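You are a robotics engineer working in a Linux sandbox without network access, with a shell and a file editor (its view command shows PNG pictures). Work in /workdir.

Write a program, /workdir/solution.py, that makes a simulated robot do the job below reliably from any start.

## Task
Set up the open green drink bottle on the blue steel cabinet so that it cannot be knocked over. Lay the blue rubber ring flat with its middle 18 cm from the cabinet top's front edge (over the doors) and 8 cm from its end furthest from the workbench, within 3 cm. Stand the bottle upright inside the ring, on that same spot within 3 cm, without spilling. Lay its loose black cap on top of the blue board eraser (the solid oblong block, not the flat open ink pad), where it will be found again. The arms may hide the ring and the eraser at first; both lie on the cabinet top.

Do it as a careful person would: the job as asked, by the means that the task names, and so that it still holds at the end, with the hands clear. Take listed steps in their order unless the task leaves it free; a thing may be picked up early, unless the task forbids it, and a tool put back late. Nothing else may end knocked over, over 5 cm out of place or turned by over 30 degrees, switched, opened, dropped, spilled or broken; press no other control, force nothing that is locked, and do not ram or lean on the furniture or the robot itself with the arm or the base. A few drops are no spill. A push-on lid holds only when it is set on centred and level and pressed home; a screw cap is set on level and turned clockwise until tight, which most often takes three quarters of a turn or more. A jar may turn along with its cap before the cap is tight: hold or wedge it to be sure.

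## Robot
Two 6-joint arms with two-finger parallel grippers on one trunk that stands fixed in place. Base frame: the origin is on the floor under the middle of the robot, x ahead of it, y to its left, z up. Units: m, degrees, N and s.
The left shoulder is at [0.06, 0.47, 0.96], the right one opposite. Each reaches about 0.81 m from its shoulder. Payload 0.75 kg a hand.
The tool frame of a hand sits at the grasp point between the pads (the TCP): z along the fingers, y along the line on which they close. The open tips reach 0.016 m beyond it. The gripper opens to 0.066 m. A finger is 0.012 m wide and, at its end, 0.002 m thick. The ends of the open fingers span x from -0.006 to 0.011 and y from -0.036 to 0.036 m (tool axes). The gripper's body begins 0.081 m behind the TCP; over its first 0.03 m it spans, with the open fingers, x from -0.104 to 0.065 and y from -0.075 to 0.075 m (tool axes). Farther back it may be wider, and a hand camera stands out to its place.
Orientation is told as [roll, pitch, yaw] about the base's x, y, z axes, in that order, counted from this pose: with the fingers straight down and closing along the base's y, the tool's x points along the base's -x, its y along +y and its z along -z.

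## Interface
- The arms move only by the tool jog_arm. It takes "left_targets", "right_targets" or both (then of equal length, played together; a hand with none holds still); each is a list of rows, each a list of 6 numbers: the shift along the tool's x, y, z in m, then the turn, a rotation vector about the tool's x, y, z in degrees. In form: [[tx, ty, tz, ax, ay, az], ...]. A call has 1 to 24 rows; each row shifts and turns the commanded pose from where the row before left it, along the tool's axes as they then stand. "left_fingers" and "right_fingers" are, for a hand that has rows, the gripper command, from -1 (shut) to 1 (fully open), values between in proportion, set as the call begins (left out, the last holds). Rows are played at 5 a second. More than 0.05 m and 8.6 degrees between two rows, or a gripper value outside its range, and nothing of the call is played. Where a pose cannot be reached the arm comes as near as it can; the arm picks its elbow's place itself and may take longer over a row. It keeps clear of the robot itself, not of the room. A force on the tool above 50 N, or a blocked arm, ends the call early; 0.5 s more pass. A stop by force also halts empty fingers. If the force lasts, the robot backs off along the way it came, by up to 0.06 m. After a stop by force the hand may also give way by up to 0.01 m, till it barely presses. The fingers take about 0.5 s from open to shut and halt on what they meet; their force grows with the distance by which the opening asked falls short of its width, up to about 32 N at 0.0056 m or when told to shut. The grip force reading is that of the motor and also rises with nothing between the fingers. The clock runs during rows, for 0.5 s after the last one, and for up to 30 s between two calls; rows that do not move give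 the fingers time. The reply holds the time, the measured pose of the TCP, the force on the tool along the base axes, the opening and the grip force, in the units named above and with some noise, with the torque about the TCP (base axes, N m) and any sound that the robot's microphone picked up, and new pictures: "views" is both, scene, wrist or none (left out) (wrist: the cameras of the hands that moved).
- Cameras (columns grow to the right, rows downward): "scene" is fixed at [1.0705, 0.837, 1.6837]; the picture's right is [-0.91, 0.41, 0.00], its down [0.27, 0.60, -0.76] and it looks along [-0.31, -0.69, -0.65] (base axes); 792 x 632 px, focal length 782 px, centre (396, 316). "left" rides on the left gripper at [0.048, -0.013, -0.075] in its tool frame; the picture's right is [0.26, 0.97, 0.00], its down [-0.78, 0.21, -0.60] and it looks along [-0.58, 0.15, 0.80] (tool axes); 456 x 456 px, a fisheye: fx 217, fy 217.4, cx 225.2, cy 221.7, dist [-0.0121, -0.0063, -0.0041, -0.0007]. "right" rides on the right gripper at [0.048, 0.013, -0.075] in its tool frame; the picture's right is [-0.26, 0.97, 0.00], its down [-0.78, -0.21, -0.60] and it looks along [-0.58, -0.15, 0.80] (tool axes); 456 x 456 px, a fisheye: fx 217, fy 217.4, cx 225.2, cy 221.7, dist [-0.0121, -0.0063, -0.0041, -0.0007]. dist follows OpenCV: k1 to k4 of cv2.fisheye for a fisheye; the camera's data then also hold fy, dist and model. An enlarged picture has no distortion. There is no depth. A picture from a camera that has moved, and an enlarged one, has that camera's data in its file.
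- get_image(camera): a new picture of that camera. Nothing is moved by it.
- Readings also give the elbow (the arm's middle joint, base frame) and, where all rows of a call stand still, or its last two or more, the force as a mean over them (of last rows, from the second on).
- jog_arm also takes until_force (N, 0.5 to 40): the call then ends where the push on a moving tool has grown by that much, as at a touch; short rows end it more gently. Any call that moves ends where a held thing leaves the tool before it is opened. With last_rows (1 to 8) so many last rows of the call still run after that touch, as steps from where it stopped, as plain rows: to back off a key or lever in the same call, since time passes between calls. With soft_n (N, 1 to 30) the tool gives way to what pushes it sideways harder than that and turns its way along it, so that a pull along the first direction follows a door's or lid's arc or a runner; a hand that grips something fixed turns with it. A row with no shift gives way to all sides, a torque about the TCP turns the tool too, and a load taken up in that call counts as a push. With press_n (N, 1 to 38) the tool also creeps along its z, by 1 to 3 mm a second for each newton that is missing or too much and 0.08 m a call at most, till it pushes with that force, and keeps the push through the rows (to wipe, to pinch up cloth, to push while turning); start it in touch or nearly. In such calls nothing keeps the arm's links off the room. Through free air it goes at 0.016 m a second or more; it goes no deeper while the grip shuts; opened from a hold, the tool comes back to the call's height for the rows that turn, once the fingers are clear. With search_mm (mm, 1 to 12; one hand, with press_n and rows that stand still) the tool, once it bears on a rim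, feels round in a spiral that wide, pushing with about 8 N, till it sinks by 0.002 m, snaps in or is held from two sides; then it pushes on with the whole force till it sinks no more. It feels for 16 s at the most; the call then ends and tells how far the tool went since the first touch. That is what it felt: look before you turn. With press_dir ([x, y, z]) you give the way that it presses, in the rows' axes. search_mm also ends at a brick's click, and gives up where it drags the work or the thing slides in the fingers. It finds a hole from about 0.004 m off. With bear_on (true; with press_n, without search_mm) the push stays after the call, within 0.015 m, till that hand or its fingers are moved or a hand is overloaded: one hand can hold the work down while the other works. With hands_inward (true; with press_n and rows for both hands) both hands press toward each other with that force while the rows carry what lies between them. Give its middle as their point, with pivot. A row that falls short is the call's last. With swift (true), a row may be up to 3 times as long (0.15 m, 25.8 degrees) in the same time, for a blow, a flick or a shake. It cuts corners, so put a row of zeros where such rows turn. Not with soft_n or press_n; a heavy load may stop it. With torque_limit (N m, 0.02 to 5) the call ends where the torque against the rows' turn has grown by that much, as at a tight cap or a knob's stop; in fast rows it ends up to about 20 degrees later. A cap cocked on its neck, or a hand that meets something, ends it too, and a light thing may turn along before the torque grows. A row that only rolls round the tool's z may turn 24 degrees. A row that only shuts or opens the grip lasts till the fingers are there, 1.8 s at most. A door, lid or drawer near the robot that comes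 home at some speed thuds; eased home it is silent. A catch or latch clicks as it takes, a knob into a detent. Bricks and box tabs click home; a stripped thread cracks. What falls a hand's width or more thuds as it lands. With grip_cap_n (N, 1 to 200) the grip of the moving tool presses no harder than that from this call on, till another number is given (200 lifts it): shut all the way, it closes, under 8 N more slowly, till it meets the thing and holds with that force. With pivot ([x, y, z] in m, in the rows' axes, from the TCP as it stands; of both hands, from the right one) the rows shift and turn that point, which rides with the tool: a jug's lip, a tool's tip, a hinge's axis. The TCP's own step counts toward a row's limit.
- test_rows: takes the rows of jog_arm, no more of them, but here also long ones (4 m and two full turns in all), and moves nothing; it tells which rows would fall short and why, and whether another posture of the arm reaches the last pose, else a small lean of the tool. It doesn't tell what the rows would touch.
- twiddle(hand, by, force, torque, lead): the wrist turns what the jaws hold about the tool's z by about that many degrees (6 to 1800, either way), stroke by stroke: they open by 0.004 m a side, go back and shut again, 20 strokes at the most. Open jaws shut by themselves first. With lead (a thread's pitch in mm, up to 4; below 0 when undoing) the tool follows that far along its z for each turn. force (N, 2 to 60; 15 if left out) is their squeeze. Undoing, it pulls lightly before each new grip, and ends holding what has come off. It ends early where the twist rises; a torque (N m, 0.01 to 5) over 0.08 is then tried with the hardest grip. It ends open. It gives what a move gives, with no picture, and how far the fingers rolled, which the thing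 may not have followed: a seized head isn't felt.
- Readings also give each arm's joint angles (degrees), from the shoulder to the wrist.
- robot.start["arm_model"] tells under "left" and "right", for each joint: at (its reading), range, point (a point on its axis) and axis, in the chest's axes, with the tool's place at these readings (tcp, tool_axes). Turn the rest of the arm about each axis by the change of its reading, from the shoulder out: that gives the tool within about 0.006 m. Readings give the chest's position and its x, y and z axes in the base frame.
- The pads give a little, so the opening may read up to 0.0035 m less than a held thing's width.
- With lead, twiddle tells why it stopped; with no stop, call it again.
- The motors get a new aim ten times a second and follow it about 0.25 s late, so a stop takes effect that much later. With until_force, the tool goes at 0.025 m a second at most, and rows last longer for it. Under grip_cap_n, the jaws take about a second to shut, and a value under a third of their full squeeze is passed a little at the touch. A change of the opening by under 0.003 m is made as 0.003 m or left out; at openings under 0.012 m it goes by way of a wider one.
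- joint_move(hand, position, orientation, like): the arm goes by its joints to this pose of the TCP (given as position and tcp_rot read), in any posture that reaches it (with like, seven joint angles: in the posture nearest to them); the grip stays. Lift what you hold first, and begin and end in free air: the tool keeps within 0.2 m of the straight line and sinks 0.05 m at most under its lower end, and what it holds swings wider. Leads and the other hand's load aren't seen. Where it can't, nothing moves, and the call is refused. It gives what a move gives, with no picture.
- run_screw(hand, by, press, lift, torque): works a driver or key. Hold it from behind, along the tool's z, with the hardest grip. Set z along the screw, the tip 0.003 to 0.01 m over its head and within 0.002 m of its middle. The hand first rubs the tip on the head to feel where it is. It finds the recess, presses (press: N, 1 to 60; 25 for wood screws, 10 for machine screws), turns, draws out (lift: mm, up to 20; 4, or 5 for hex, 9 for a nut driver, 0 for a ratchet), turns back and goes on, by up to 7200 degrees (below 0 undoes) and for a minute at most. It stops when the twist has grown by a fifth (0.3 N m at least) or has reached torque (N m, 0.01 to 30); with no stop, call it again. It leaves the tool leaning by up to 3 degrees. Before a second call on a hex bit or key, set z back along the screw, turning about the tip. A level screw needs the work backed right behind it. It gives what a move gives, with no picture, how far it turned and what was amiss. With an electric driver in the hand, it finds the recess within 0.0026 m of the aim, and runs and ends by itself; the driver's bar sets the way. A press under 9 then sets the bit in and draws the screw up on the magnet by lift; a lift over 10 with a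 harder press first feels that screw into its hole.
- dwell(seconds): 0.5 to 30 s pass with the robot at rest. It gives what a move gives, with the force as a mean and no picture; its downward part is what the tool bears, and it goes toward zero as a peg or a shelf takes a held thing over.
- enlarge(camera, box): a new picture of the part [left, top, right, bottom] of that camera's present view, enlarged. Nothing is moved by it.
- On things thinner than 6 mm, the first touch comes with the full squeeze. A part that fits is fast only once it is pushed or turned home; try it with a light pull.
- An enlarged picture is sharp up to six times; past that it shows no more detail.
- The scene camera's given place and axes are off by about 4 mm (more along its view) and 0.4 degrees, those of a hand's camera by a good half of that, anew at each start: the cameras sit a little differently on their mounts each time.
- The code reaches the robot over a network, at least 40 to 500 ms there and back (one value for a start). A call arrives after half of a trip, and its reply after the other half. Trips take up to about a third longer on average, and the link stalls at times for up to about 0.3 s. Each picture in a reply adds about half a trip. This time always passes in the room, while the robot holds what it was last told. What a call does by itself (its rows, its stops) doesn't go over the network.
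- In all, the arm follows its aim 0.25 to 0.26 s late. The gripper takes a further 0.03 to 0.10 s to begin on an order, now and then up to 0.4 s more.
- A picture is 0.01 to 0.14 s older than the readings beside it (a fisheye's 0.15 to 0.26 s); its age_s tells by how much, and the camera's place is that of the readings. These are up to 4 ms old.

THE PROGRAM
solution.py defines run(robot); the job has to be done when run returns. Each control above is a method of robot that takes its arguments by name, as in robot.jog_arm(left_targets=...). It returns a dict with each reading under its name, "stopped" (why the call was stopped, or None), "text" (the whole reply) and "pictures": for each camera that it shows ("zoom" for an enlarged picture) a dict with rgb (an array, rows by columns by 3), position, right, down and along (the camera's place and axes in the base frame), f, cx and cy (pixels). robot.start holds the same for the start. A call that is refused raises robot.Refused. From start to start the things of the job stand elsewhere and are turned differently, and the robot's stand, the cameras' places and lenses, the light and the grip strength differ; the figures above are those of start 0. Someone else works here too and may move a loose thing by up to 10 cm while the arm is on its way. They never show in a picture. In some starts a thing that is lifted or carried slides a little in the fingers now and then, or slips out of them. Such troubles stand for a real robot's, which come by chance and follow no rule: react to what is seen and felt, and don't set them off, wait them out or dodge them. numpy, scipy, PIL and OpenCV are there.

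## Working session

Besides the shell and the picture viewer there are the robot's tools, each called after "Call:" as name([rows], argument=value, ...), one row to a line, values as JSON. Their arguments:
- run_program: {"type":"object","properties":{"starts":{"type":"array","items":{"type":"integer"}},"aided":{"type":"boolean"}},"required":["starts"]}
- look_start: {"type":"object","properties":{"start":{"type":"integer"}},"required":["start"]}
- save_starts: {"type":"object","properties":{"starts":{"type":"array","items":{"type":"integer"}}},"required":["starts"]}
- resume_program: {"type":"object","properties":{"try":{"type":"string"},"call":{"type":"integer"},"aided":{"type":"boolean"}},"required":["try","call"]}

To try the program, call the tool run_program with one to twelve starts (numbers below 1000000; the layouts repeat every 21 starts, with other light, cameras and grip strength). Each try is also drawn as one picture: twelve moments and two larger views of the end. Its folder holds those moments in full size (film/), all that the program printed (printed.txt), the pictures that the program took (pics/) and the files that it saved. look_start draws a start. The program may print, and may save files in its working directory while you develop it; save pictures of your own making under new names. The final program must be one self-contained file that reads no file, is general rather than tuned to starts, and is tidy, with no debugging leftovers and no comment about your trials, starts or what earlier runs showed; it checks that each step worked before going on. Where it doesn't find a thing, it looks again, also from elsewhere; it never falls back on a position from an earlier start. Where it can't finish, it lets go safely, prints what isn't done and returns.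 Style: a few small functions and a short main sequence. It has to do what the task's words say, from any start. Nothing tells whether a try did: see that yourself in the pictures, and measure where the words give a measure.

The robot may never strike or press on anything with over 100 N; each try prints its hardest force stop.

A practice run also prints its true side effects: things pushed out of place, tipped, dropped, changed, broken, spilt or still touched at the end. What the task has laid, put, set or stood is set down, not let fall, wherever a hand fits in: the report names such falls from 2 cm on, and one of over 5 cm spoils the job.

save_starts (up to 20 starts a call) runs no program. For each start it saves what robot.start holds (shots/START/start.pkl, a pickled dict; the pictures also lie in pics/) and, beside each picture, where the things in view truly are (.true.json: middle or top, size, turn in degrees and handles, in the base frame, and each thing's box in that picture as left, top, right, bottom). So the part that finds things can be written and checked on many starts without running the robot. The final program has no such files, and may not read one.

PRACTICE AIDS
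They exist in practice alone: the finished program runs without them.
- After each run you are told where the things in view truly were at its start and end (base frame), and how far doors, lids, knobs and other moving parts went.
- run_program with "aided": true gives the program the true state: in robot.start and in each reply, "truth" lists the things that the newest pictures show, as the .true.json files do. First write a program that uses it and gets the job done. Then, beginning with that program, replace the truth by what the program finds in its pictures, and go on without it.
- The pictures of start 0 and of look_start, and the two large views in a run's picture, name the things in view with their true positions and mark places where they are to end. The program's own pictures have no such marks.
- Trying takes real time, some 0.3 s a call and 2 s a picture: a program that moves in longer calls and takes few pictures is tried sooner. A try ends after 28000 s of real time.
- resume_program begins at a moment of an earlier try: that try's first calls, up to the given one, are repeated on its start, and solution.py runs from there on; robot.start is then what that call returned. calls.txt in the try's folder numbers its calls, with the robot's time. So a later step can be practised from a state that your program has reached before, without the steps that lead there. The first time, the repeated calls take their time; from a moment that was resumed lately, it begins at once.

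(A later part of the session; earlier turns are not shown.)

View /workdir/dev/m0.png

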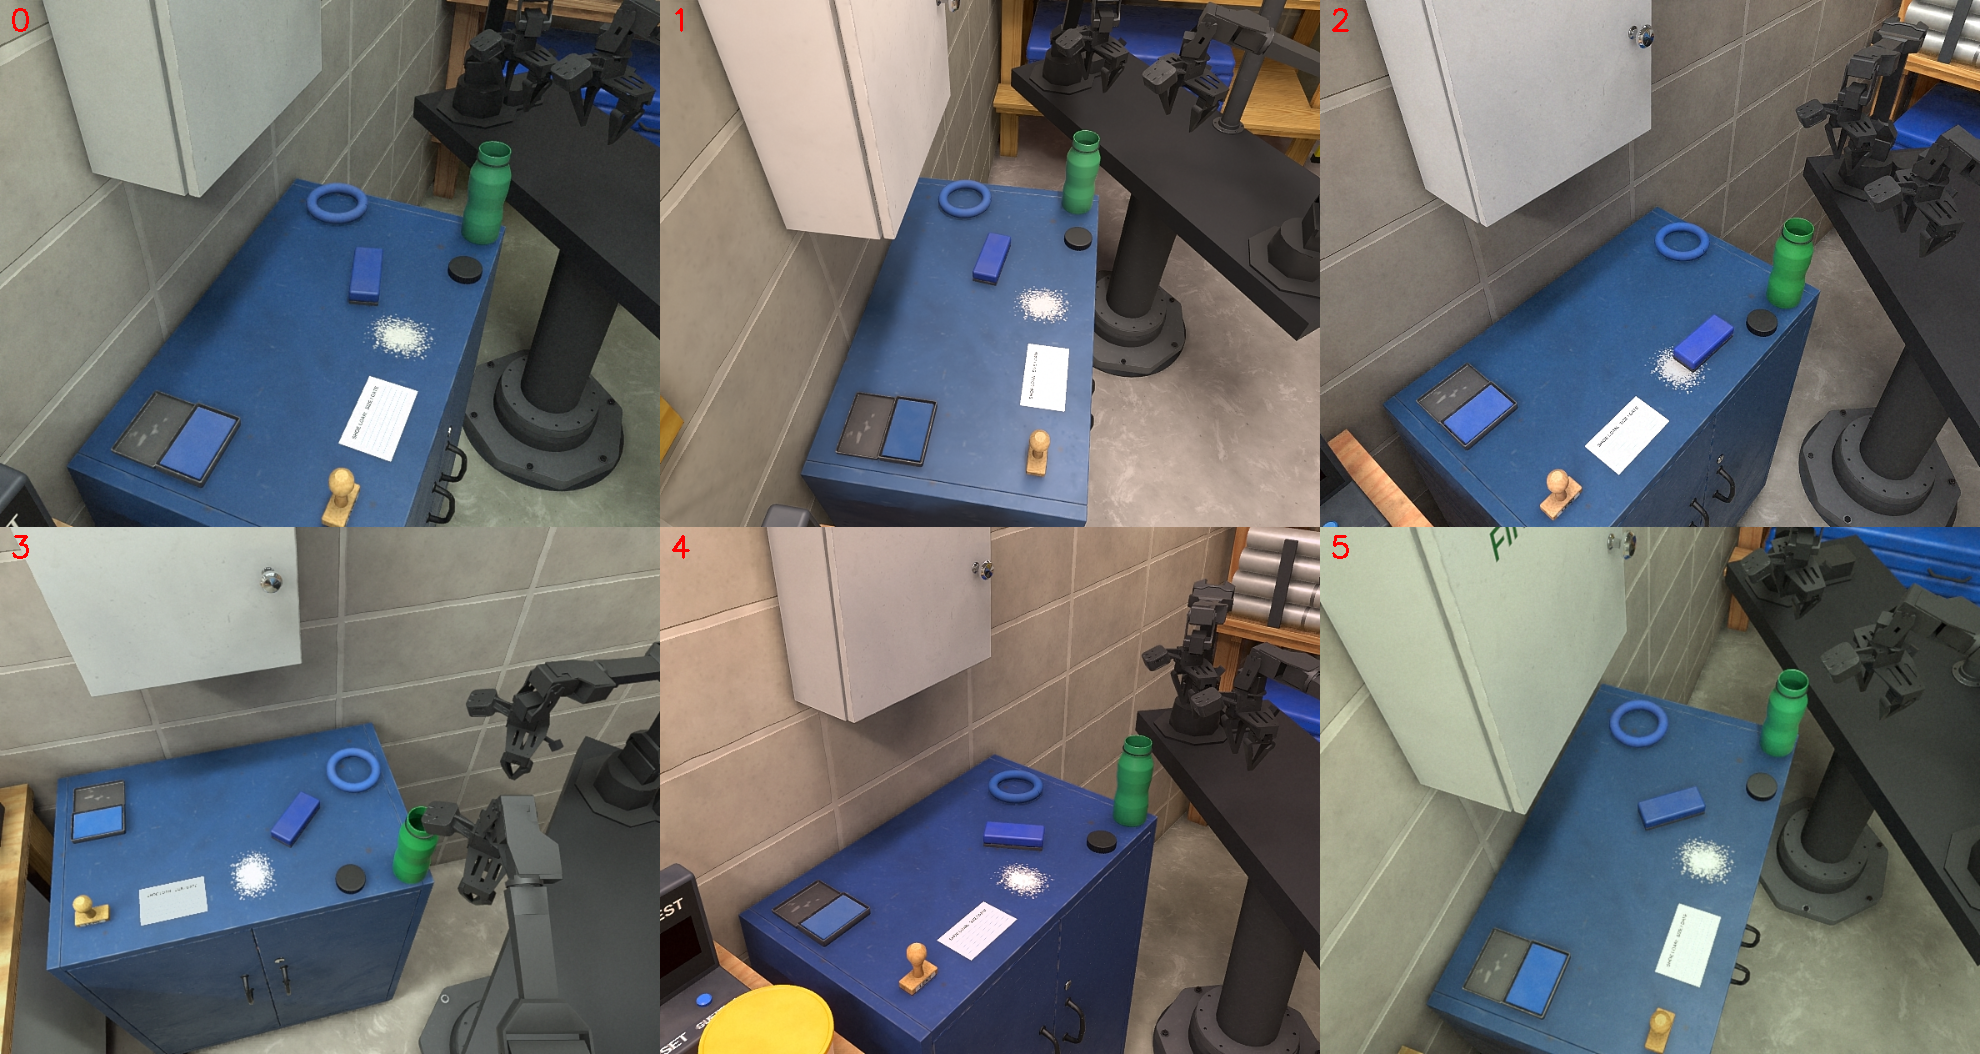

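View /workdir/dev/m6.png

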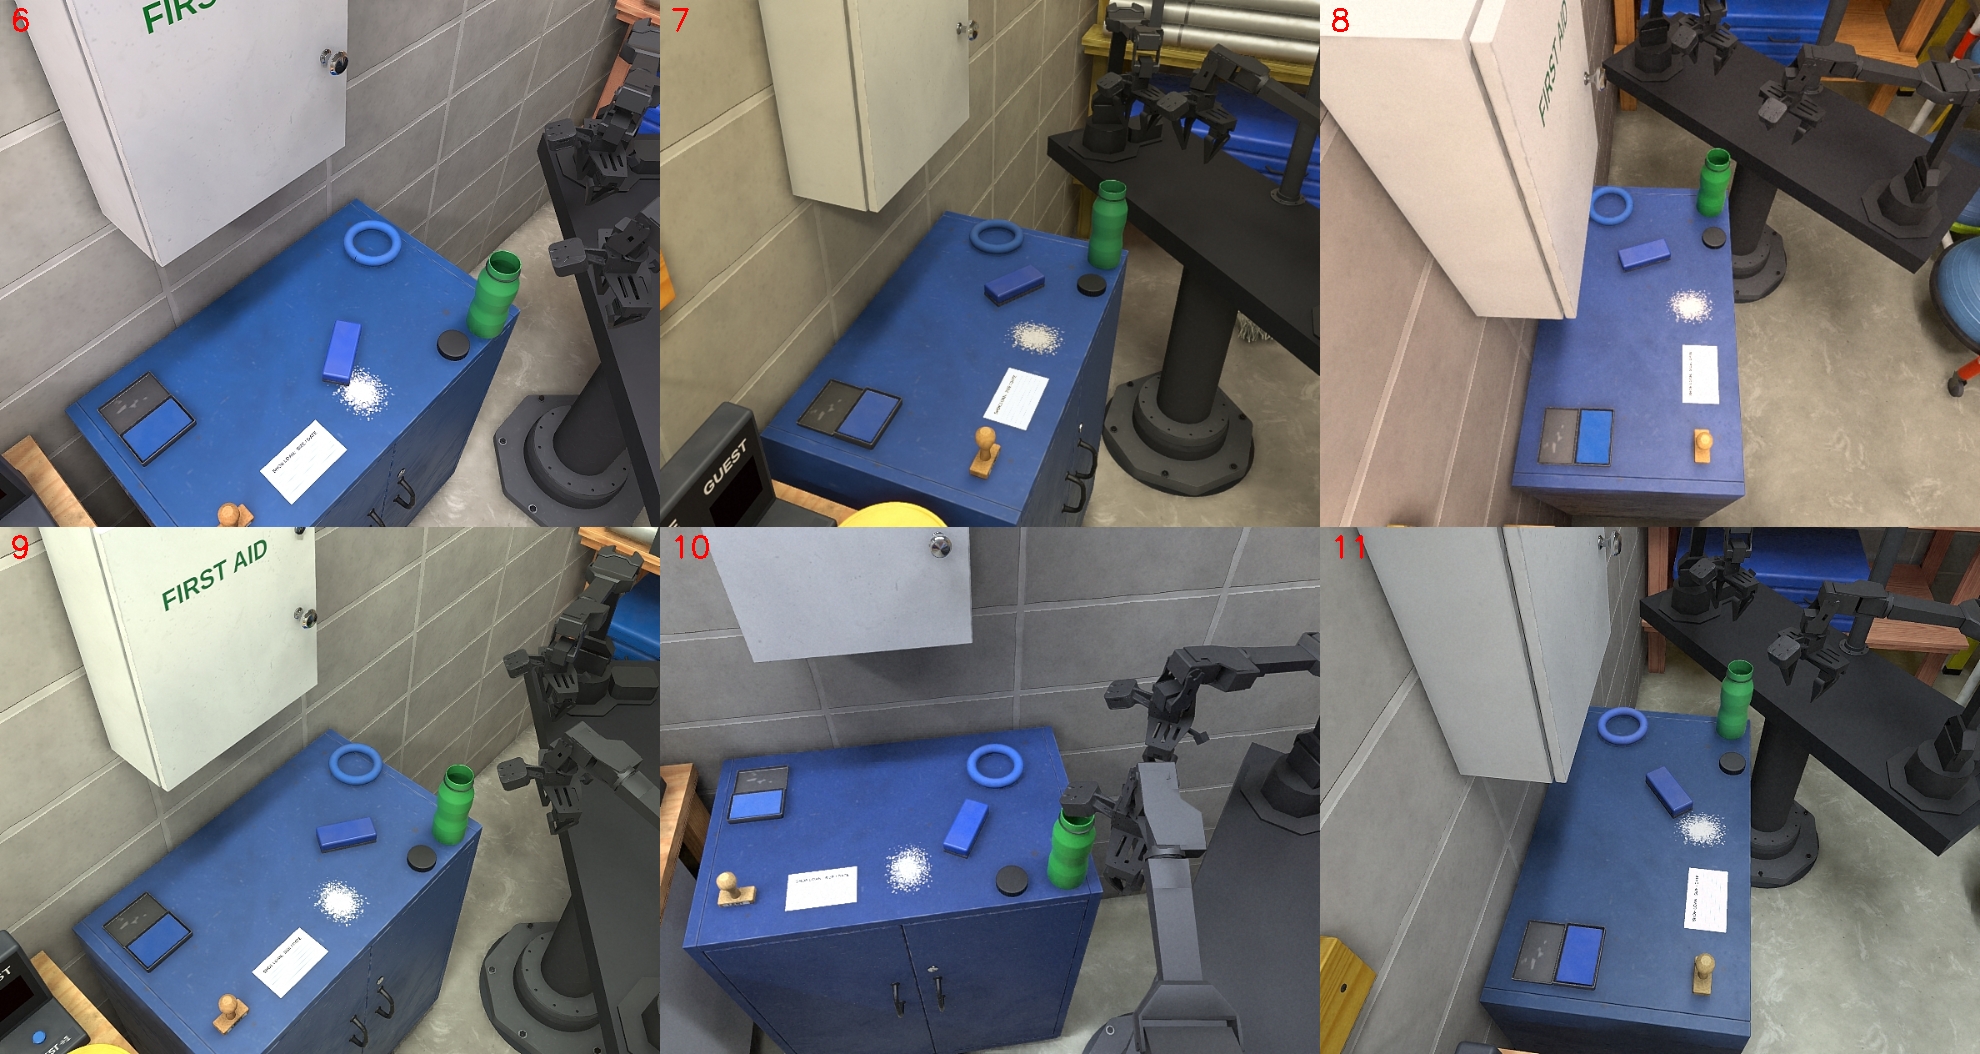

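View /workdir/dev/m12.png

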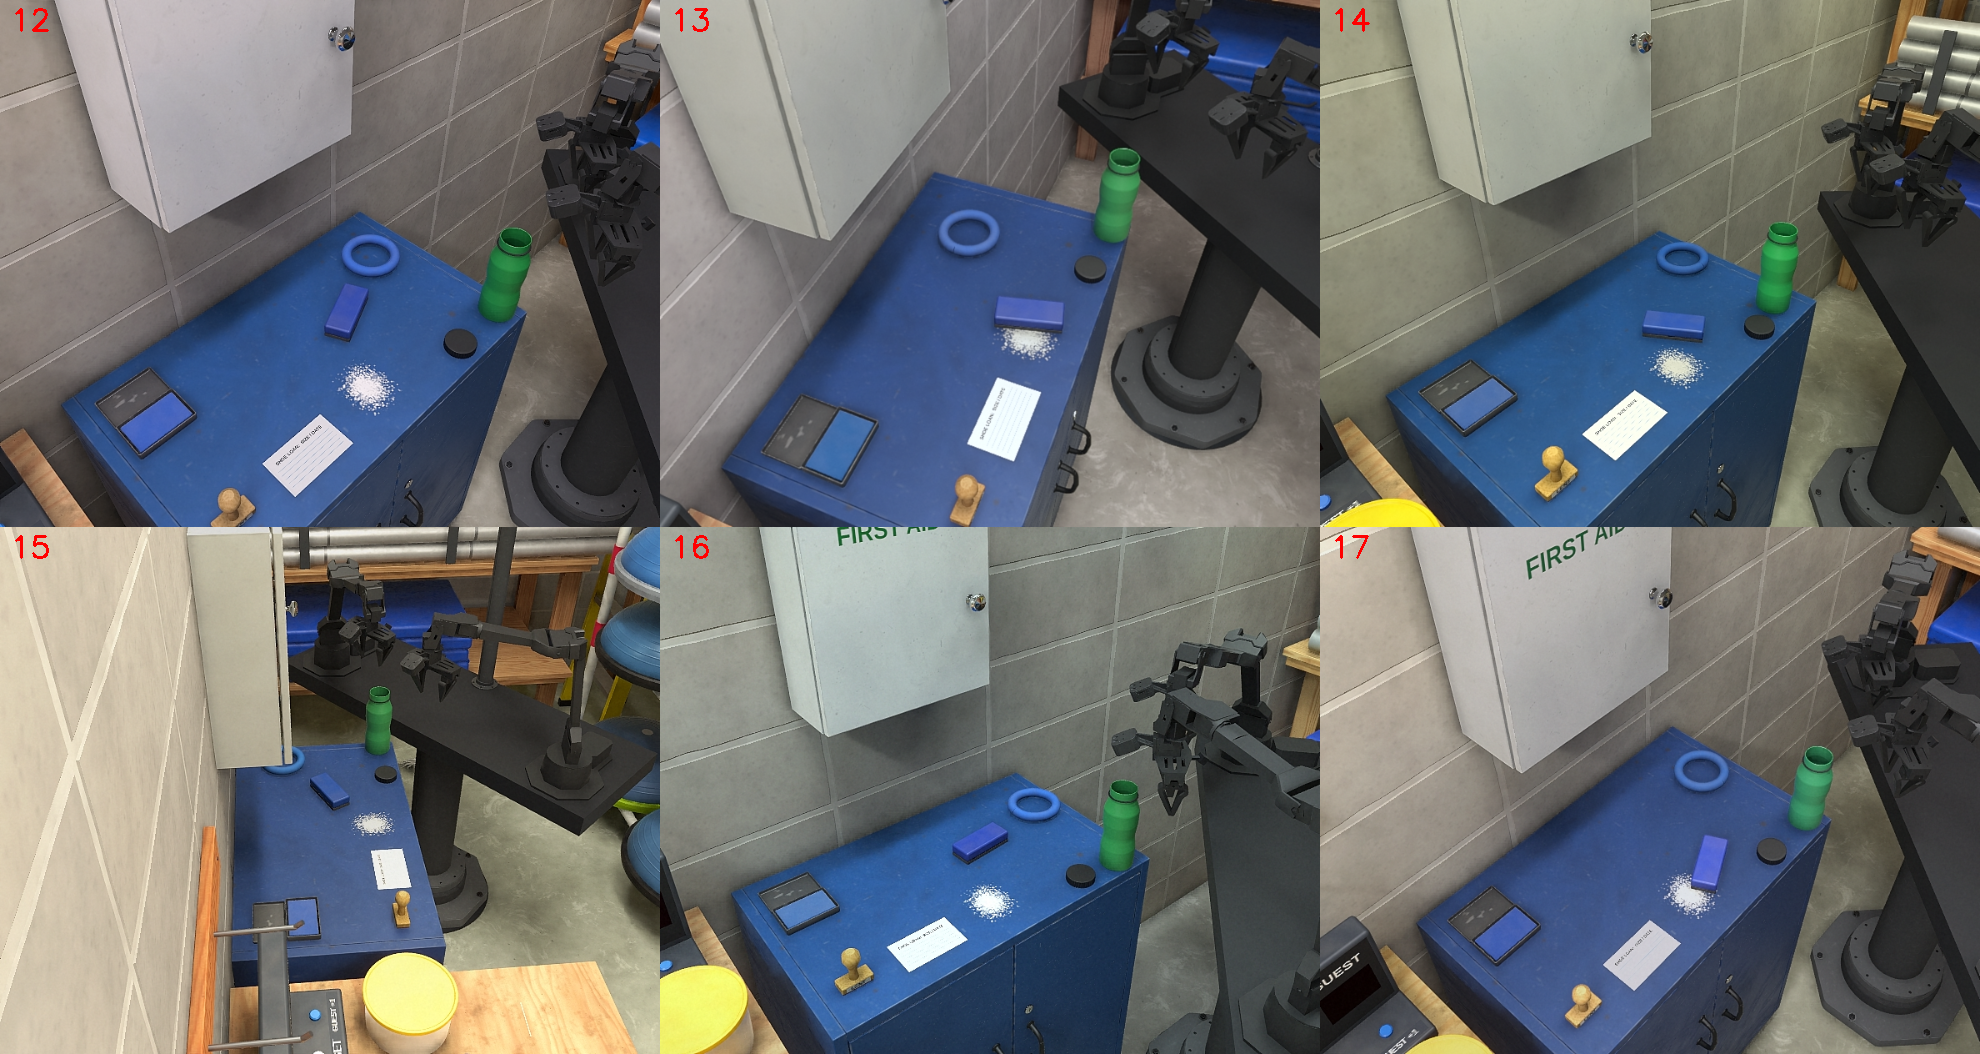

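```bash
cd /workdir; cat > dev/tr.py <<'E'
import json,sys,pickle,numpy as np,os
def truth(s):
    T={}
    for c in ('left','right','scene'):
        for t in json.load(open(f'/workdir/shots/{s}/pics/000_{c}.true.json'))['things']: T[t['name']]=t
    return T
def start(s): return pickle.load(open(f'/workdir/shots/{s}/start.pkl','rb'))
def all_starts(): return sorted(int(x) for x in os.listdir('/workdir/shots'))
if __name__=='__main__':
  for s in all_starts():
    T=truth(s); d=start(s)
    print(s,d['left_position'],d['right_position'],d['left_tcp_rot'])
    for n,t in T.items(): print('    ',n,t.get('centre',t.get('top')),t['size'],t['yaw'],t.get('tilt'),t.get('foot_top_z'))
E
python3 dev/tr.py
```

```text
0 [0.2636, 0.1228, 1.1293] [0.2787, -0.0805, 1.0988] [0.8, 0.4, 0.0]
     ball ring [0.627, -0.137, 0.91] [0.126, 0.126, 0.022] 139.0 0 [0.9, 0.921]
     steel cabinet top [0.778, 0.151, 0.9] [0.74, 0.44] -136.0 None None
     drink bottle [0.414, 0.055, 0.994] [0.072, 0.072, 0.188] -119.0 0 [0.9, 1.088]
     lid [0.501, 0.138, 0.908] [0.06, 0.06, 0.016] 134.0 0 [0.9, 0.916]
     board eraser [0.671, 0.085, 0.915] [0.052, 0.122, 0.03] -31.0 0 [0.9, 0.93]
1 [0.2806, 0.2173, 1.1376] [0.2864, -0.0442, 1.0925] [0.5, 0.4, 0.1]
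     ball ring [0.652, -0.019, 0.905] [0.126, 0.126, 0.022] 142.0 0 [0.894, 0.916]
     steel cabinet top [0.768, 0.271, 0.894] [0.74, 0.44] -128.0 None None
     drink bottle [0.428, 0.119, 0.988] [0.072, 0.072, 0.188] 119.0 0 [0.894, 1.082]
     lid [0.495, 0.218, 0.902] [0.06, 0.06, 0.016] 142.0 0 [0.894, 0.91]
     board eraser [0.691, 0.183, 0.909] [0.052, 0.122, 0.03] -45.0 0 [0.894, 0.924]
2 [0.279, 0.0804, 1.1003] [0.3042, -0.1818, 1.1012] [0.6, 0.4, 0.0]
     ball ring [0.634, -0.192, 0.911] [0.126, 0.126, 0.022] 131.0 0 [0.9, 0.922]
     steel cabinet top [0.802, 0.072, 0.9] [0.74, 0.44] -139.0 None None
     drink bottle [0.458, 0.003, 0.994] [0.072, 0.072, 0.188] -85.0 0 [0.9, 1.088]
     lid [0.524, 0.071, 0.908] [0.06, 0.06, 0.016] 131.0 0 [0.9, 0.916]
     board eraser [0.65, 0.108, 0.915] [0.052, 0.122, 0.03] 128.0 0 [0.9, 0.93]
3 [0.2778, 0.084, 1.102] [0.3058, -0.1789, 1.1029] [0.7, 0.3, 0.0]
     ball ring [0.626, -0.149, 0.914] [0.126, 0.126, 0.022] -37.0 0 [0.903, 0.924]
     steel cabinet top [0.781, 0.108, 0.903] [0.74, 0.44] -137.0 None None
     drink bottle [0.409, 0.015, 0.997] [0.072, 0.072, 0.188] 153.0 0 [0.903, 1.091]
     lid [0.503, 0.098, 0.911] [0.06, 0.06, 0.016] 133.0 0 [0.903, 0.919]
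     board eraser [0.67, 0.032, 0.918] [0.052, 0.122, 0.03] -1.0 0 [0.903, 0.933]
4 [0.263, 0.1231, 1.0962] [0.2714, -0.1026, 1.0955] [0.7, 0.3, -0.1]
     ball ring [0.645, -0.146, 0.907] [0.126, 0.126, 0.022] 136.0 0 [0.896, 0.918]
     steel cabinet top [0.796, 0.093, 0.896] [0.74, 0.44] -139.0 None None
     drink bottle [0.429, 0.012, 0.99] [0.072, 0.072, 0.188] -167.0 0 [0.896, 1.084]
     lid [0.518, 0.092, 0.904] [0.06, 0.06, 0.016] 131.0 0 [0.896, 0.912]
     board eraser [0.691, 0.047, 0.911] [0.052, 0.122, 0.03] 72.0 0 [0.896, 0.926]
5 [0.2898, 0.2047, 1.1321] [0.2769, -0.0863, 1.1013] [0.5, 0.4, -0.1]
     ball ring [0.623, -0.053, 0.913] [0.126, 0.126, 0.022] -118.0 0 [0.902, 0.923]
     steel cabinet top [0.719, 0.231, 0.902] [0.74, 0.44] -129.0 None None
     drink bottle [0.368, 0.087, 0.996] [0.072, 0.072, 0.188] -80.0 0 [0.902, 1.09]
     lid [0.446, 0.18, 0.91] [0.06, 0.06, 0.016] 141.0 0 [0.902, 0.918]
     board eraser [0.632, 0.172, 0.917] [0.052, 0.122, 0.03] -91.0 0 [0.902, 0.932]
6 [0.3077, 0.175, 1.108] [0.2705, -0.105, 1.1077] [0.5, 0.5, -0.1]
     ball ring [0.662, -0.118, 0.919] [0.126, 0.126, 0.022] 52.0 0 [0.908, 0.93]
     steel cabinet top [0.793, 0.159, 0.908] [0.74, 0.44] -134.0 None None
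     drink bottle [0.45, 0.081, 1.002] [0.072, 0.072, 0.188] 139.0 0 [0.908, 1.096]
     lid [0.517, 0.135, 0.916] [0.06, 0.06, 0.016] 136.0 0 [0.908, 0.924]
     board eraser [0.726, 0.157, 0.923] [0.052, 0.122, 0.03] -11.0 0 [0.908, 0.938]
7 [0.2697, 0.1089, 1.1351] [0.2675, -0.1125, 1.1001] [0.7, 0.3, 0.0]
     ball ring [0.628, -0.092, 0.911] [0.126, 0.126, 0.022] -131.0 0 [0.9, 0.922]
     steel cabinet top [0.813, 0.154, 0.9] [0.74, 0.44] -139.0 None None
     drink bottle [0.456, 0.085, 0.994] [0.072, 0.072, 0.188] 117.0 0 [0.9, 1.088]
     lid [0.535, 0.154, 0.908] [0.06, 0.06, 0.016] 131.0 0 [0.9, 0.916]
     board eraser [0.682, 0.088, 0.915] [0.052, 0.122, 0.03] 97.0 0 [0.9, 0.93]
8 [0.3115, 0.1694, 1.0985] [0.2731, -0.0982, 1.1288] [0.6, 0.4, 0.0]
     ball ring [0.641, -0.095, 0.909] [0.126, 0.126, 0.022] 130.0 0 [0.898, 0.92]
     steel cabinet top [0.813, 0.166, 0.899] [0.74, 0.44] -140.0 None None
     drink bottle [0.462, 0.097, 0.992] [0.072, 0.072, 0.188] -173.0 0 [0.898, 1.086]
     lid [0.536, 0.169, 0.906] [0.06, 0.06, 0.016] 130.0 0 [0.898, 0.914]
     board eraser [0.695, 0.077, 0.913] [0.052, 0.122, 0.03] -119.0 0 [0.898, 0.928]
9 [0.3077, 0.1766, 1.0961] [0.2622, -0.1247, 1.0956] [0.6, 0.4, -0.1]
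     ball ring [0.661, -0.117, 0.907] [0.126, 0.126, 0.022] -130.0 0 [0.896, 0.917]
     steel cabinet top [0.797, 0.186, 0.896] [0.74, 0.44] -131.0 None None
     drink bottle [0.46, 0.07, 0.99] [0.072, 0.072, 0.188] 109.0 0 [0.896, 1.084]
     lid [0.522, 0.145, 0.904] [0.06, 0.06, 0.016] 139.0 0 [0.896, 0.912]
     board eraser [0.68, 0.092, 0.911] [0.052, 0.122, 0.03] 106.0 0 [0.896, 0.926]
10 [0.2814, 0.0721, 1.0982] [0.3139, -0.1644, 1.0982] [0.6, 0.3, -0.1]
     ball ring [0.647, -0.157, 0.909] [0.126, 0.126, 0.022] 37.0 0 [0.899, 0.92]
     steel cabinet top [0.753, 0.067, 0.899] [0.74, 0.44] -141.0 None None
     drink bottle [0.396, 0.008, 0.993] [0.072, 0.072, 0.188] 121.0 0 [0.899, 1.087]
     lid [0.476, 0.077, 0.907] [0.06, 0.06, 0.016] 129.0 0 [0.899, 0.915]
     board eraser [0.61, 0.02, 0.914] [0.052, 0.122, 0.03] 10.0 0 [0.899, 0.929]
11 [0.3441, 0.2387, 1.0924] [0.275, -0.0919, 1.0905] [0.4, 0.4, 0.0]
     ball ring [0.602, -0.055, 0.902] [0.126, 0.126, 0.022] 138.0 0 [0.891, 0.913]
     steel cabinet top [0.738, 0.226, 0.891] [0.74, 0.44] -132.0 None None
     drink bottle [0.388, 0.1, 0.985] [0.072, 0.072, 0.188] 82.0 0 [0.891, 1.079]
     lid [0.462, 0.193, 0.899] [0.06, 0.06, 0.016] 138.0 0 [0.891, 0.907]
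     board eraser [0.636, 0.18, 0.906] [0.052, 0.122, 0.03] 175.0 0 [0.891, 0.921]
12 [0.308, 0.1755, 1.1034] [0.282, -0.0684, 1.1016] [0.5, 0.4, -0.1]
     ball ring [0.677, -0.033, 0.914] [0.126, 0.126, 0.022] -135.0 0 [0.903, 0.924]
     steel cabinet top [0.784, 0.232, 0.903] [0.74, 0.44] -132.0 None None
     drink bottle [0.429, 0.099, 0.997] [0.072, 0.072, 0.188] 143.0 0 [0.903, 1.091]
     lid [0.509, 0.196, 0.911] [0.06, 0.06, 0.016] 138.0 0 [0.903, 0.919]
     board eraser [0.721, 0.135, 0.918] [0.052, 0.122, 0.03] -16.0 0 [0.903, 0.933]
13 [0.268, 0.1129, 1.0997] [0.2553, -0.1375, 1.1378] [0.6, 0.3, 0.0]
     ball ring [0.708, -0.141, 0.911] [0.126, 0.126, 0.022] 33.0 0 [0.9, 0.921]
     steel cabinet top [0.831, 0.048, 0.9] [0.74, 0.44] -141.0 None None
     drink bottle [0.451, -0.012, 0.994] [0.072, 0.072, 0.188] -52.0 0 [0.9, 1.088]
     lid [0.553, 0.058, 0.908] [0.06, 0.06, 0.016] 129.0 0 [0.9, 0.916]
     board eraser [0.714, 0.098, 0.915] [0.052, 0.122, 0.03] 53.0 0 [0.9, 0.93]
14 [0.2576, 0.134, 1.1332] [0.2626, -0.1249, 1.1077] [0.6, 0.4, 0.0]
     ball ring [0.66, -0.113, 0.918] [0.126, 0.126, 0.022] 137.0 0 [0.908, 0.929]
     steel cabinet top [0.801, 0.166, 0.908] [0.74, 0.44] -133.0 None None
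     drink bottle [0.48, 0.056, 1.002] [0.072, 0.072, 0.188] 138.0 0 [0.908, 1.096]
     lid [0.524, 0.137, 0.916] [0.06, 0.06, 0.016] 137.0 0 [0.908, 0.924]
     board eraser [0.697, 0.136, 0.923] [0.052, 0.122, 0.03] -101.0 0 [0.908, 0.938]
15 [0.3125, 0.1669, 1.0928] [0.281, -0.072, 1.0916] [0.6, 0.5, -0.1]
     ball ring [0.632, -0.086, 0.903] [0.126, 0.126, 0.022] -50.0 0 [0.893, 0.914]
     steel cabinet top [0.748, 0.205, 0.893] [0.74, 0.44] -130.0 None None
     drink bottle [0.394, 0.053, 0.987] [0.072, 0.072, 0.188] -44.0 0 [0.893, 1.081]
     lid [0.474, 0.159, 0.901] [0.06, 0.06, 0.016] 140.0 0 [0.893, 0.909]
     board eraser [0.639, 0.109, 0.908] [0.052, 0.122, 0.03] -13.0 0 [0.893, 0.923]
16 [0.3053, 0.1804, 1.0922] [0.2856, -0.0489, 1.0914] [0.6, 0.5, -0.1]
     ball ring [0.593, -0.026, 0.903] [0.126, 0.126, 0.022] 46.0 0 [0.892, 0.914]
     steel cabinet top [0.739, 0.25, 0.893] [0.74, 0.44] -131.0 None None
     drink bottle [0.394, 0.142, 0.986] [0.072, 0.072, 0.188] -55.0 0 [0.892, 1.08]
     lid [0.463, 0.212, 0.9] [0.06, 0.06, 0.016] 139.0 0 [0.892, 0.908]
     board eraser [0.686, 0.148, 0.907] [0.052, 0.122, 0.03] 144.0 0 [0.892, 0.922]
17 [0.3065, 0.1794, 1.1027] [0.2807, -0.0737, 1.1027] [0.5, 0.4, 0.0]
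     ball ring [0.628, -0.063, 0.914] [0.126, 0.126, 0.022] 134.0 0 [0.903, 0.924]
     steel cabinet top [0.792, 0.189, 0.903] [0.74, 0.44] -136.0 None None
     drink bottle [0.425, 0.088, 0.997] [0.072, 0.072, 0.188] -45.0 0 [0.903, 1.091]
     lid [0.514, 0.176, 0.911] [0.06, 0.06, 0.016] 134.0 0 [0.903, 0.919]
     board eraser [0.646, 0.202, 0.918] [0.052, 0.122, 0.03] 160.0 0 [0.903, 0.933]
18 [0.2674, 0.1136, 1.1064] [0.2801, -0.0745, 1.1048] [0.6, 0.2, 0.0]
     ball ring [0.577, -0.126, 0.917] [0.126, 0.126, 0.022] -42.0 0 [0.906, 0.927]
     steel cabinet top [0.741, 0.161, 0.906] [0.74, 0.44] -134.0 None None
     drink bottle [0.411, 0.064, 1.0] [0.072, 0.072, 0.188] 48.0 0 [0.906, 1.094]
     lid [0.464, 0.136, 0.914] [0.06, 0.06, 0.016] 136.0 0 [0.906, 0.922]
     board eraser [0.621, 0.125, 0.921] [0.052, 0.122, 0.03] 148.0 0 [0.906, 0.936]
19 [0.2588, 0.1321, 1.1055] [0.2671, -0.1135, 1.1058] [0.7, 0.4, 0.0]
     ball ring [0.676, -0.084, 0.917] [0.126, 0.126, 0.022] -44.0 0 [0.906, 0.927]
     steel cabinet top [0.791, 0.208, 0.906] [0.74, 0.44] -130.0 None None
     drink bottle [0.442, 0.054, 1.0] [0.072, 0.072, 0.188] -18.0 0 [0.906, 1.094]
     lid [0.517, 0.162, 0.914] [0.06, 0.06, 0.016] 140.0 0 [0.906, 0.922]
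     board eraser [0.721, 0.155, 0.921] [0.052, 0.122, 0.03] -35.0 0 [0.906, 0.936]
```

```bash
cd /workdir; cat > solution.py <<'E'
import numpy as np, pickle
def run(robot):
    out=[]
    print([k for k in robot.start])
    print(robot.start['truth'])
    print([a for a in dir(robot) if not a.startswith('_')])
    for box in ([515,160,655,300],[355,195,455,295],[520,285,600,365],[390,280,490,380],[650,40,792,182]):
        r=robot.enlarge(camera='scene',box=box)
        print({k:v for k,v in r.items() if k not in('pictures','truth')})
        print({c:{a:(b if a!='rgb' else b.shape) for a,b in p.items()} for c,p in r['pictures'].items()})
        out.append(r)
    r=robot.enlarge(camera='left',box=[100,100,356,356])
    print({c:{a:(b if a!='rgb' else b.shape) for a,b in p.items()} for c,p in r['pictures'].items()})
    out.append(r)
    r=robot.get_image(camera='left')
    print({k:v for k,v in r.items() if k not in('pictures','truth')})
    r=robot.jog_arm(left_targets=[[0,0,-0.02,0,0,0]]*3,left_fingers=-1,views='wrist')
    print(r['text']);out.append(r)
    r=robot.test_rows(left_targets=[[-0.5,0,0.1,0,0,0]])
    print({k:v for k,v in r.items() if k not in('pictures','truth')})
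    pickle.dump(out,open('out.pkl','wb'))
E
```

```text
(no output)
```

Call:
run_program(starts=[0], aided=true)

```text
start 0: the program ran to its end; ended at 2 s after 9 calls; force stops 0; side effects: none; picture: runs/002_start0/film.png
truly, at the start (base frame, m): ball ring middle [0.627, -0.137, 0.91], turned 139.0 degrees; steel cabinet top top [0.778, 0.151, 0.9], turned -136.0 degrees; drink bottle middle [0.414, 0.055, 0.994], turned -119.0 degrees; lid middle [0.501, 0.138, 0.908], turned 134.0 degrees; board eraser middle [0.671, 0.085, 0.915], turned -31.0 degrees
truly, at the end (base frame, m): ball ring middle [0.627, -0.137, 0.91], turned 139.0 degrees; steel cabinet top top [0.778, 0.151, 0.9], turned -136.0 degrees; drink bottle middle [0.414, 0.055, 0.994], turned -119.0 degrees; lid middle [0.501, 0.138, 0.908], turned 134.0 degrees; board eraser middle [0.671, 0.085, 0.915], turned -31.0 degrees
of its own': ''}
{'zoom': {'position': array([1.0705, 0.837 , 1.6837]), 'right': array([-0.9138,  0.4061,  0.    ]), 'down': array([ 0.266 ,  0.5985, -0.7557]), 'along': array([-0.3069, -0.6906, -0.6549]), 'f': 6178.4, 'cx': -899.6, 'cy': 244.9, 'age_s': 0.091, 'rgb': (632, 792, 3)}}
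{'stopped': None, 'text': '6.32 times; it has an f, cx and cy of its own', '6.32 times; it has an f, cx and cy of its own': ''}
{'zoom': {'position': array([1.0705, 0.837 , 1.6837]), 'right': array([-0.9138,  0.4061,  0.    ]), 'down': array([ 0.266 ,  0.5985, -0.7557]), 'along': array([-0.3069, -0.6906, -0.6549]), 'f': 4942.7, 'cx': 117.9, 'cy': 227.5, 'age_s': 0.098, 'rgb': (632, 792, 3)}}
{'stopped': None, 'text': '4.45 times; it has an f, cx and cy of its own', '4.45 times; it has an f, cx and cy of its own': ''}
{'zoom': {'position': array([1.0705, 0.837 , 1.6837]), 'right': array([-0.9138,  0.4061,  0.    ]), 'down': array([ 0.266 ,  0.5985, -0.7557]), 'along': array([-0.3069, -0.6906, -0.6549]), 'f': 3480.8, 'cx': -970.5, 'cy': 1228.4, 'age_s': 0.105, 'rgb': (632, 792, 3)}}
{'zoom': {'position': array([0.217 , 0.1094, 1.2041]), 'right': array([-0.2568,  0.9663,  0.0149]), 'down': array([0.7788, 0.1977, 0.5953]), 'along': array([ 0.5723,  0.1644, -0.8034]), 'f': 280.2, 'cx': 220.8, 'cy': 212.4, 'age_s': 0.245, 'rgb': (456, 456, 3)}}
{'stopped': None, 'text': 'taken', 'taken': ''}
time_s: 2.1
left_position: [0.2631, 0.1242, 1.1915]
left_tcp_rot: [0.7, 0.3, 0.1]
left_force: [-11.8, 20.5, -21.0]
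left_moment: [-0.2, -0.12, -0.01]
left_finger_gap: 0.0
left_grip_force: 25.3
left_joint angles: [59.6, 19.1, 0.0, 37.1, -0.1, 124.5, 59.6]
left_elbow: [0.1381, 0.3369, 1.2239]
right_position: [0.2787, -0.0802, 1.0988]
right_tcp_rot: [-0.7, 0.4, 0.0]
right_force: [3.8, 6.1, 5.5]
right_moment: [-0.39, 0.1, -0.01]
right_finger_gap: 0.0659
right_grip_force: 0.1
right_joint angles: [60.7, 20.4, 0.0, 54.5, 0.1, 105.9, 60.7]
right_elbow: [0.139, -0.3302, 1.2201]
left joints allow a turn about the tool's z of: [230.0, -110.0]
chest position: [-0.0, 0.0002, 0.96]
chest axes: [[1.0, 0.0, 0.0], [0.0, 1.0, 0.0], [0.0, 0.0, 1.0]]
{'stopped': None, 'text': 'left hand would fall short: row 1 (row 1: joint 5 at its end (1 is at the shoulder); short by 0.475 m and 0.0 degrees; no clear posture reaches the last pose from here)', 'left hand would fall short': 'row 1 (row 1: joint 5 at its end (1 is at the shoulder); short by 0.475 m and 0.0 degrees; no clear posture reaches the last pose from here)'}
```

```bash
cd /workdir; ls runs/002_start0 runs/002_start0/*/; head -c 2500 runs/002_start0/printed.txt; cat runs/002_start0/calls.txt; python3 -c "
import pickle,cv2,numpy as np
o=pickle.load(open('runs/002_start0/out.pkl','rb'))
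ims=[cv2.resize(list(r['pictures'].values())[0]['rgb'][:,:,::-1],(660,527)) for r in o[:5]]
a=np.zeros((527,660,3),np.uint8); a[:456,:456]=o[6]['pictures']['left']['rgb'][:,:,::-1]; ims.append(a)
cv2.imwrite('dev/a.png',np.vstack([np.hstack(ims[:3]),np.hstack(ims[3:])]))
"
```

```text
runs/002_start0:
calls.txt
film
film.png
out.pkl
pics
printed.txt
solution.py

runs/002_start0/film/:
00_0s.png
01_0s.png
02_0s.png
03_0s.png
04_0s.png
05_0s.png
06_2s.png
07_2s.png
08_2s.png
09_2s.png
10_2s.png
11_2s.png

runs/002_start0/pics/:
000_left.json
000_left.png
000_right.json
000_right.png
000_scene.json
000_scene.png
001_zoom.json
001_zoom.png
002_zoom.json
002_zoom.png
003_zoom.json
003_zoom.png
004_zoom.json
004_zoom.png
005_zoom.json
005_zoom.png
006_zoom.json
006_zoom.png
007_left.json
007_left.png
008_left.json
008_left.png
['stopped', 'text', 'time_s', 'left_position', 'left_tcp_rot', 'left_force', 'left_moment', 'left_finger_gap', 'left_grip_force', 'left_joint angles', 'left_elbow', 'right_position', 'right_tcp_rot', 'right_force', 'right_moment', 'right_finger_gap', 'right_grip_force', 'right_joint angles', 'right_elbow', 'chest position', 'chest axes', 'truth', 'pictures', 'arm_model']
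[{'name': 'ball ring', 'centre': [0.627, -0.137, 0.91], 'size': [0.126, 0.126, 0.022], 'yaw': 139.0, 'tilt': 0, 'foot_top_z': [0.9, 0.921]}, {'name': 'steel cabinet top', 'top': [0.778, 0.151, 0.9], 'size': [0.74, 0.44], 'yaw': -136.0}, {'name': 'drink bottle', 'centre': [0.414, 0.055, 0.994], 'size': [0.072, 0.072, 0.188], 'yaw': -119.0, 'tilt': 0, 'foot_top_z': [0.9, 1.088]}, {'name': 'lid', 'centre': [0.501, 0.138, 0.908], 'size': [0.06, 0.06, 0.016], 'yaw': 134.0, 'tilt': 0, 'foot_top_z': [0.9, 0.916]}, {'name': 'board eraser', 'centre': [0.671, 0.085, 0.915], 'size': [0.052, 0.122, 0.03], 'yaw': -31.0, 'tilt': 0, 'foot_top_z': [0.9, 0.93]}]
['Refused', 'start']
{'stopped': None, 'text': '4.51 times; it has an f, cx and cy of its own', '4.51 times; it has an f, cx and cy of its own': ''}
{'zoom': {'position': array([1.0705, 0.837 , 1.6837]), 'right': array([-0.9138,  0.4061,  0.    ]), 'down': array([ 0.266 ,  0.5985, -0.7557]), 'along': array([-0.3069, -0.6906, -0.6549]), 'f': 3530.5, 'cx': -457.2, 'cy': 704.2, 'age_s': 0.097, 'rgb': (632, 792, 3)}}
{'stopped': None, 'text': '6.32 times; it has an f, cx and cy of its own', '6.32 times; it has an f, cx and cy of its own': ''}
{'zoom': {'position': array([1.0705, 0.837 , 1.6837]), 'right': array([-0.9138,  0.4061,  0.    ]), 'down': array([ 0.266 ,  0.5985, -0.7557]), 'along': array([-0.3069, -0.6906, -0.6549]), 'f': 4942.7, 'cx': 339.1, 'cy': 764.7, 'age_s': 0.117, 'rgb': (632, 792, 3)}}
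{'stopped': None, 'text': '7.90 times; it has an f, cx and cy of its own', '7.90 times; it has an f, cx and cy of its own': ''}
{'zoom': {'position': array([1.0705, 0.837 , 1.6837]), 'right': array([-0.9138,  0.4061,  0.    ]), 'down': array([ 0.266 ,  0.5985, -0.7557]), 'along': array([-0.3069, -0.6906, -0.6549]), 'f': 6178.4, 'cx': -899.6, 'cy': 244.9, 'age_s': 0.091, 'rgb': (632, 792, 3)}}
{'stopped': None, 'text': '6.32 times; it has an f, cx and cy of its own', '6.32 times; it has an f, cx and cy of its own': ''}
{'zoom': {'position': array([1.0705, 0.837 , 1.6837]), 'right': array([-0.9138,  0.4061,  0.    ]), 'down': array([ 0.266 ,  0.5985, -0.1 0.1 s enlarge
2 0.2 s enlarge
3 0.3 s enlarge
4 0.5 s enlarge
5 0.6 s enlarge
6 0.8 s enlarge
7 0.9 s get_image
8 2.1 s jog_arm
9 2.2 s test_rows
```

View /workdir/dev/a.png

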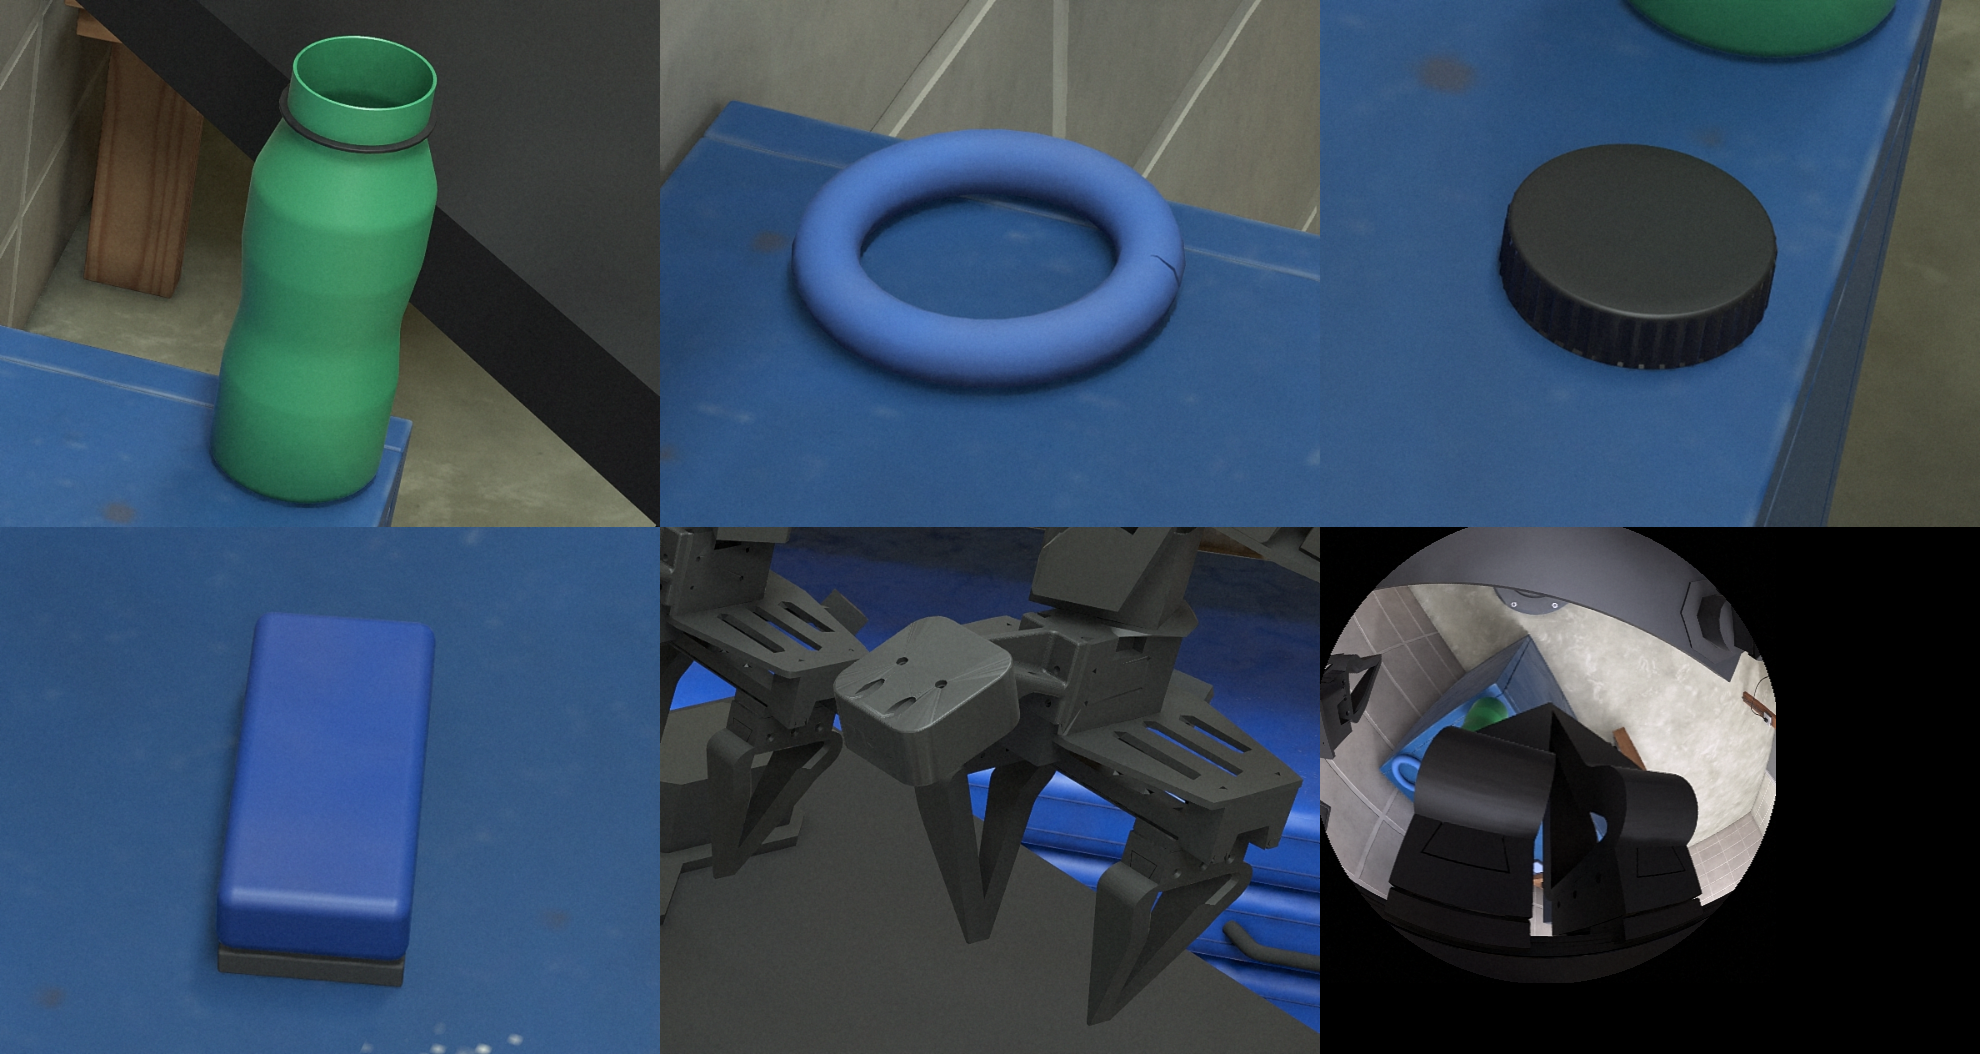

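```bash
cd /workdir; cat > solution.py <<'E'
import numpy as np, pickle
from scipy.spatial.transform import Rotation as Rot
np.set_printoptions(precision=4,suppress=True,linewidth=200)
R0=np.diag([-1.,1,-1])
SH={'left':np.array([.06,.47,.96]),'right':np.array([.06,-.47,.96])}
def ori(h,t): return Rot.from_euler('yz',[-t,h],degrees=True).as_matrix()@R0
class Arm:
    def __init__(s,robot,side): s.robot,s.side,s.r=robot,side,robot.start
    @property
    def p(s): return np.array(s.r[s.side+'_position'])
    @property
    def R(s): return Rot.from_euler('xyz',s.r[s.side+'_tcp_rot'],degrees=True).as_matrix()@R0
    def step(s,p,R,v=.025,w=5,**kw):
        d=p-s.p; rv=Rot.from_matrix(s.R.T@R).as_rotvec()
        n=int(min(24,max(1,np.ceil(np.linalg.norm(d)/v),np.ceil(np.degrees(np.linalg.norm(rv))/w))))
        rows=[[*((s.R@Rot.from_rotvec(rv*i/n).as_matrix()).T@d/n),*np.degrees(rv/n)] for i in range(n)]
        s.r=s.robot.jog_arm(**{s.side+'_targets':np.array(rows).tolist()},**kw)
        print(s.side,'n',n,'err mm',((s.p-p)*1e3).round(1),'rot',Rot.from_matrix(s.R@R.T).as_rotvec(degrees=True).round(1),'F',s.r[s.side+'_force'],'q',s.r[s.side+'_joint angles'],s.r['stopped'])
    def go(s,p,R,k=3,**kw):
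        for i in range(k): s.step(np.array(p),R,**kw)
        print()
def run(robot):
    T={t['name']:t for t in robot.start['truth']}
    L,R=Arm(robot,'left'),Arm(robot,'right')
    out=[]
    def snap(a,tag):
        r=robot.get_image(camera=a.side); out.append(dict(tag=tag,pic=r['pictures'][a.side],p=a.p,R=a.R,q=a.r[a.side+'_joint angles'],truth=T))
    def head(a,p): d=p-SH[a.side]; return np.degrees(np.arctan2(d[1],d[0]))
    L.go([.17,.2,1.13],ori(-40,10),1)
    c=np.array(T['ball ring']['centre']); O=ori(head(R,c),45)
    R.go(c-O[:,2]*.2+[0,0,.03],O,2); snap(R,'ring')
    R.go(c-O[:,2]*.06+[0,0,.03],O,4); snap(R,'ring')
    R.go(c-O[:,2]*.02+[0,0,.03],O,4); snap(R,'ring')
    R.go(c-O[:,2]*.2+[0,0,.05],O,1)
    c=np.array(T['drink bottle']['centre'])+[0,0,.084]; O=ori(head(R,c),90)
    R.go(c-O[:,2]*.12+[0,0,.04],O,3); snap(R,'bottle')
    R.go(c-O[:,2]*.06,O,4); snap(R,'bottle')
    R.go(c-O[:,2]*.15,O,1)
    L.r=R.r
    c=np.array(T['lid']['centre']); O=ori(head(L,c),55)
    L.go([.28,.32,1.13],O,1)
    L.go(c-O[:,2]*.08+[0.02,0.03,.05],O,4); snap(L,'cap')
    L.go(c-O[:,2]*.04+[0.015,0.02,.02],O,4); snap(L,'cap')
    pickle.dump(out,open('out.pkl','wb'))
E
```

```text
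(no output)
```

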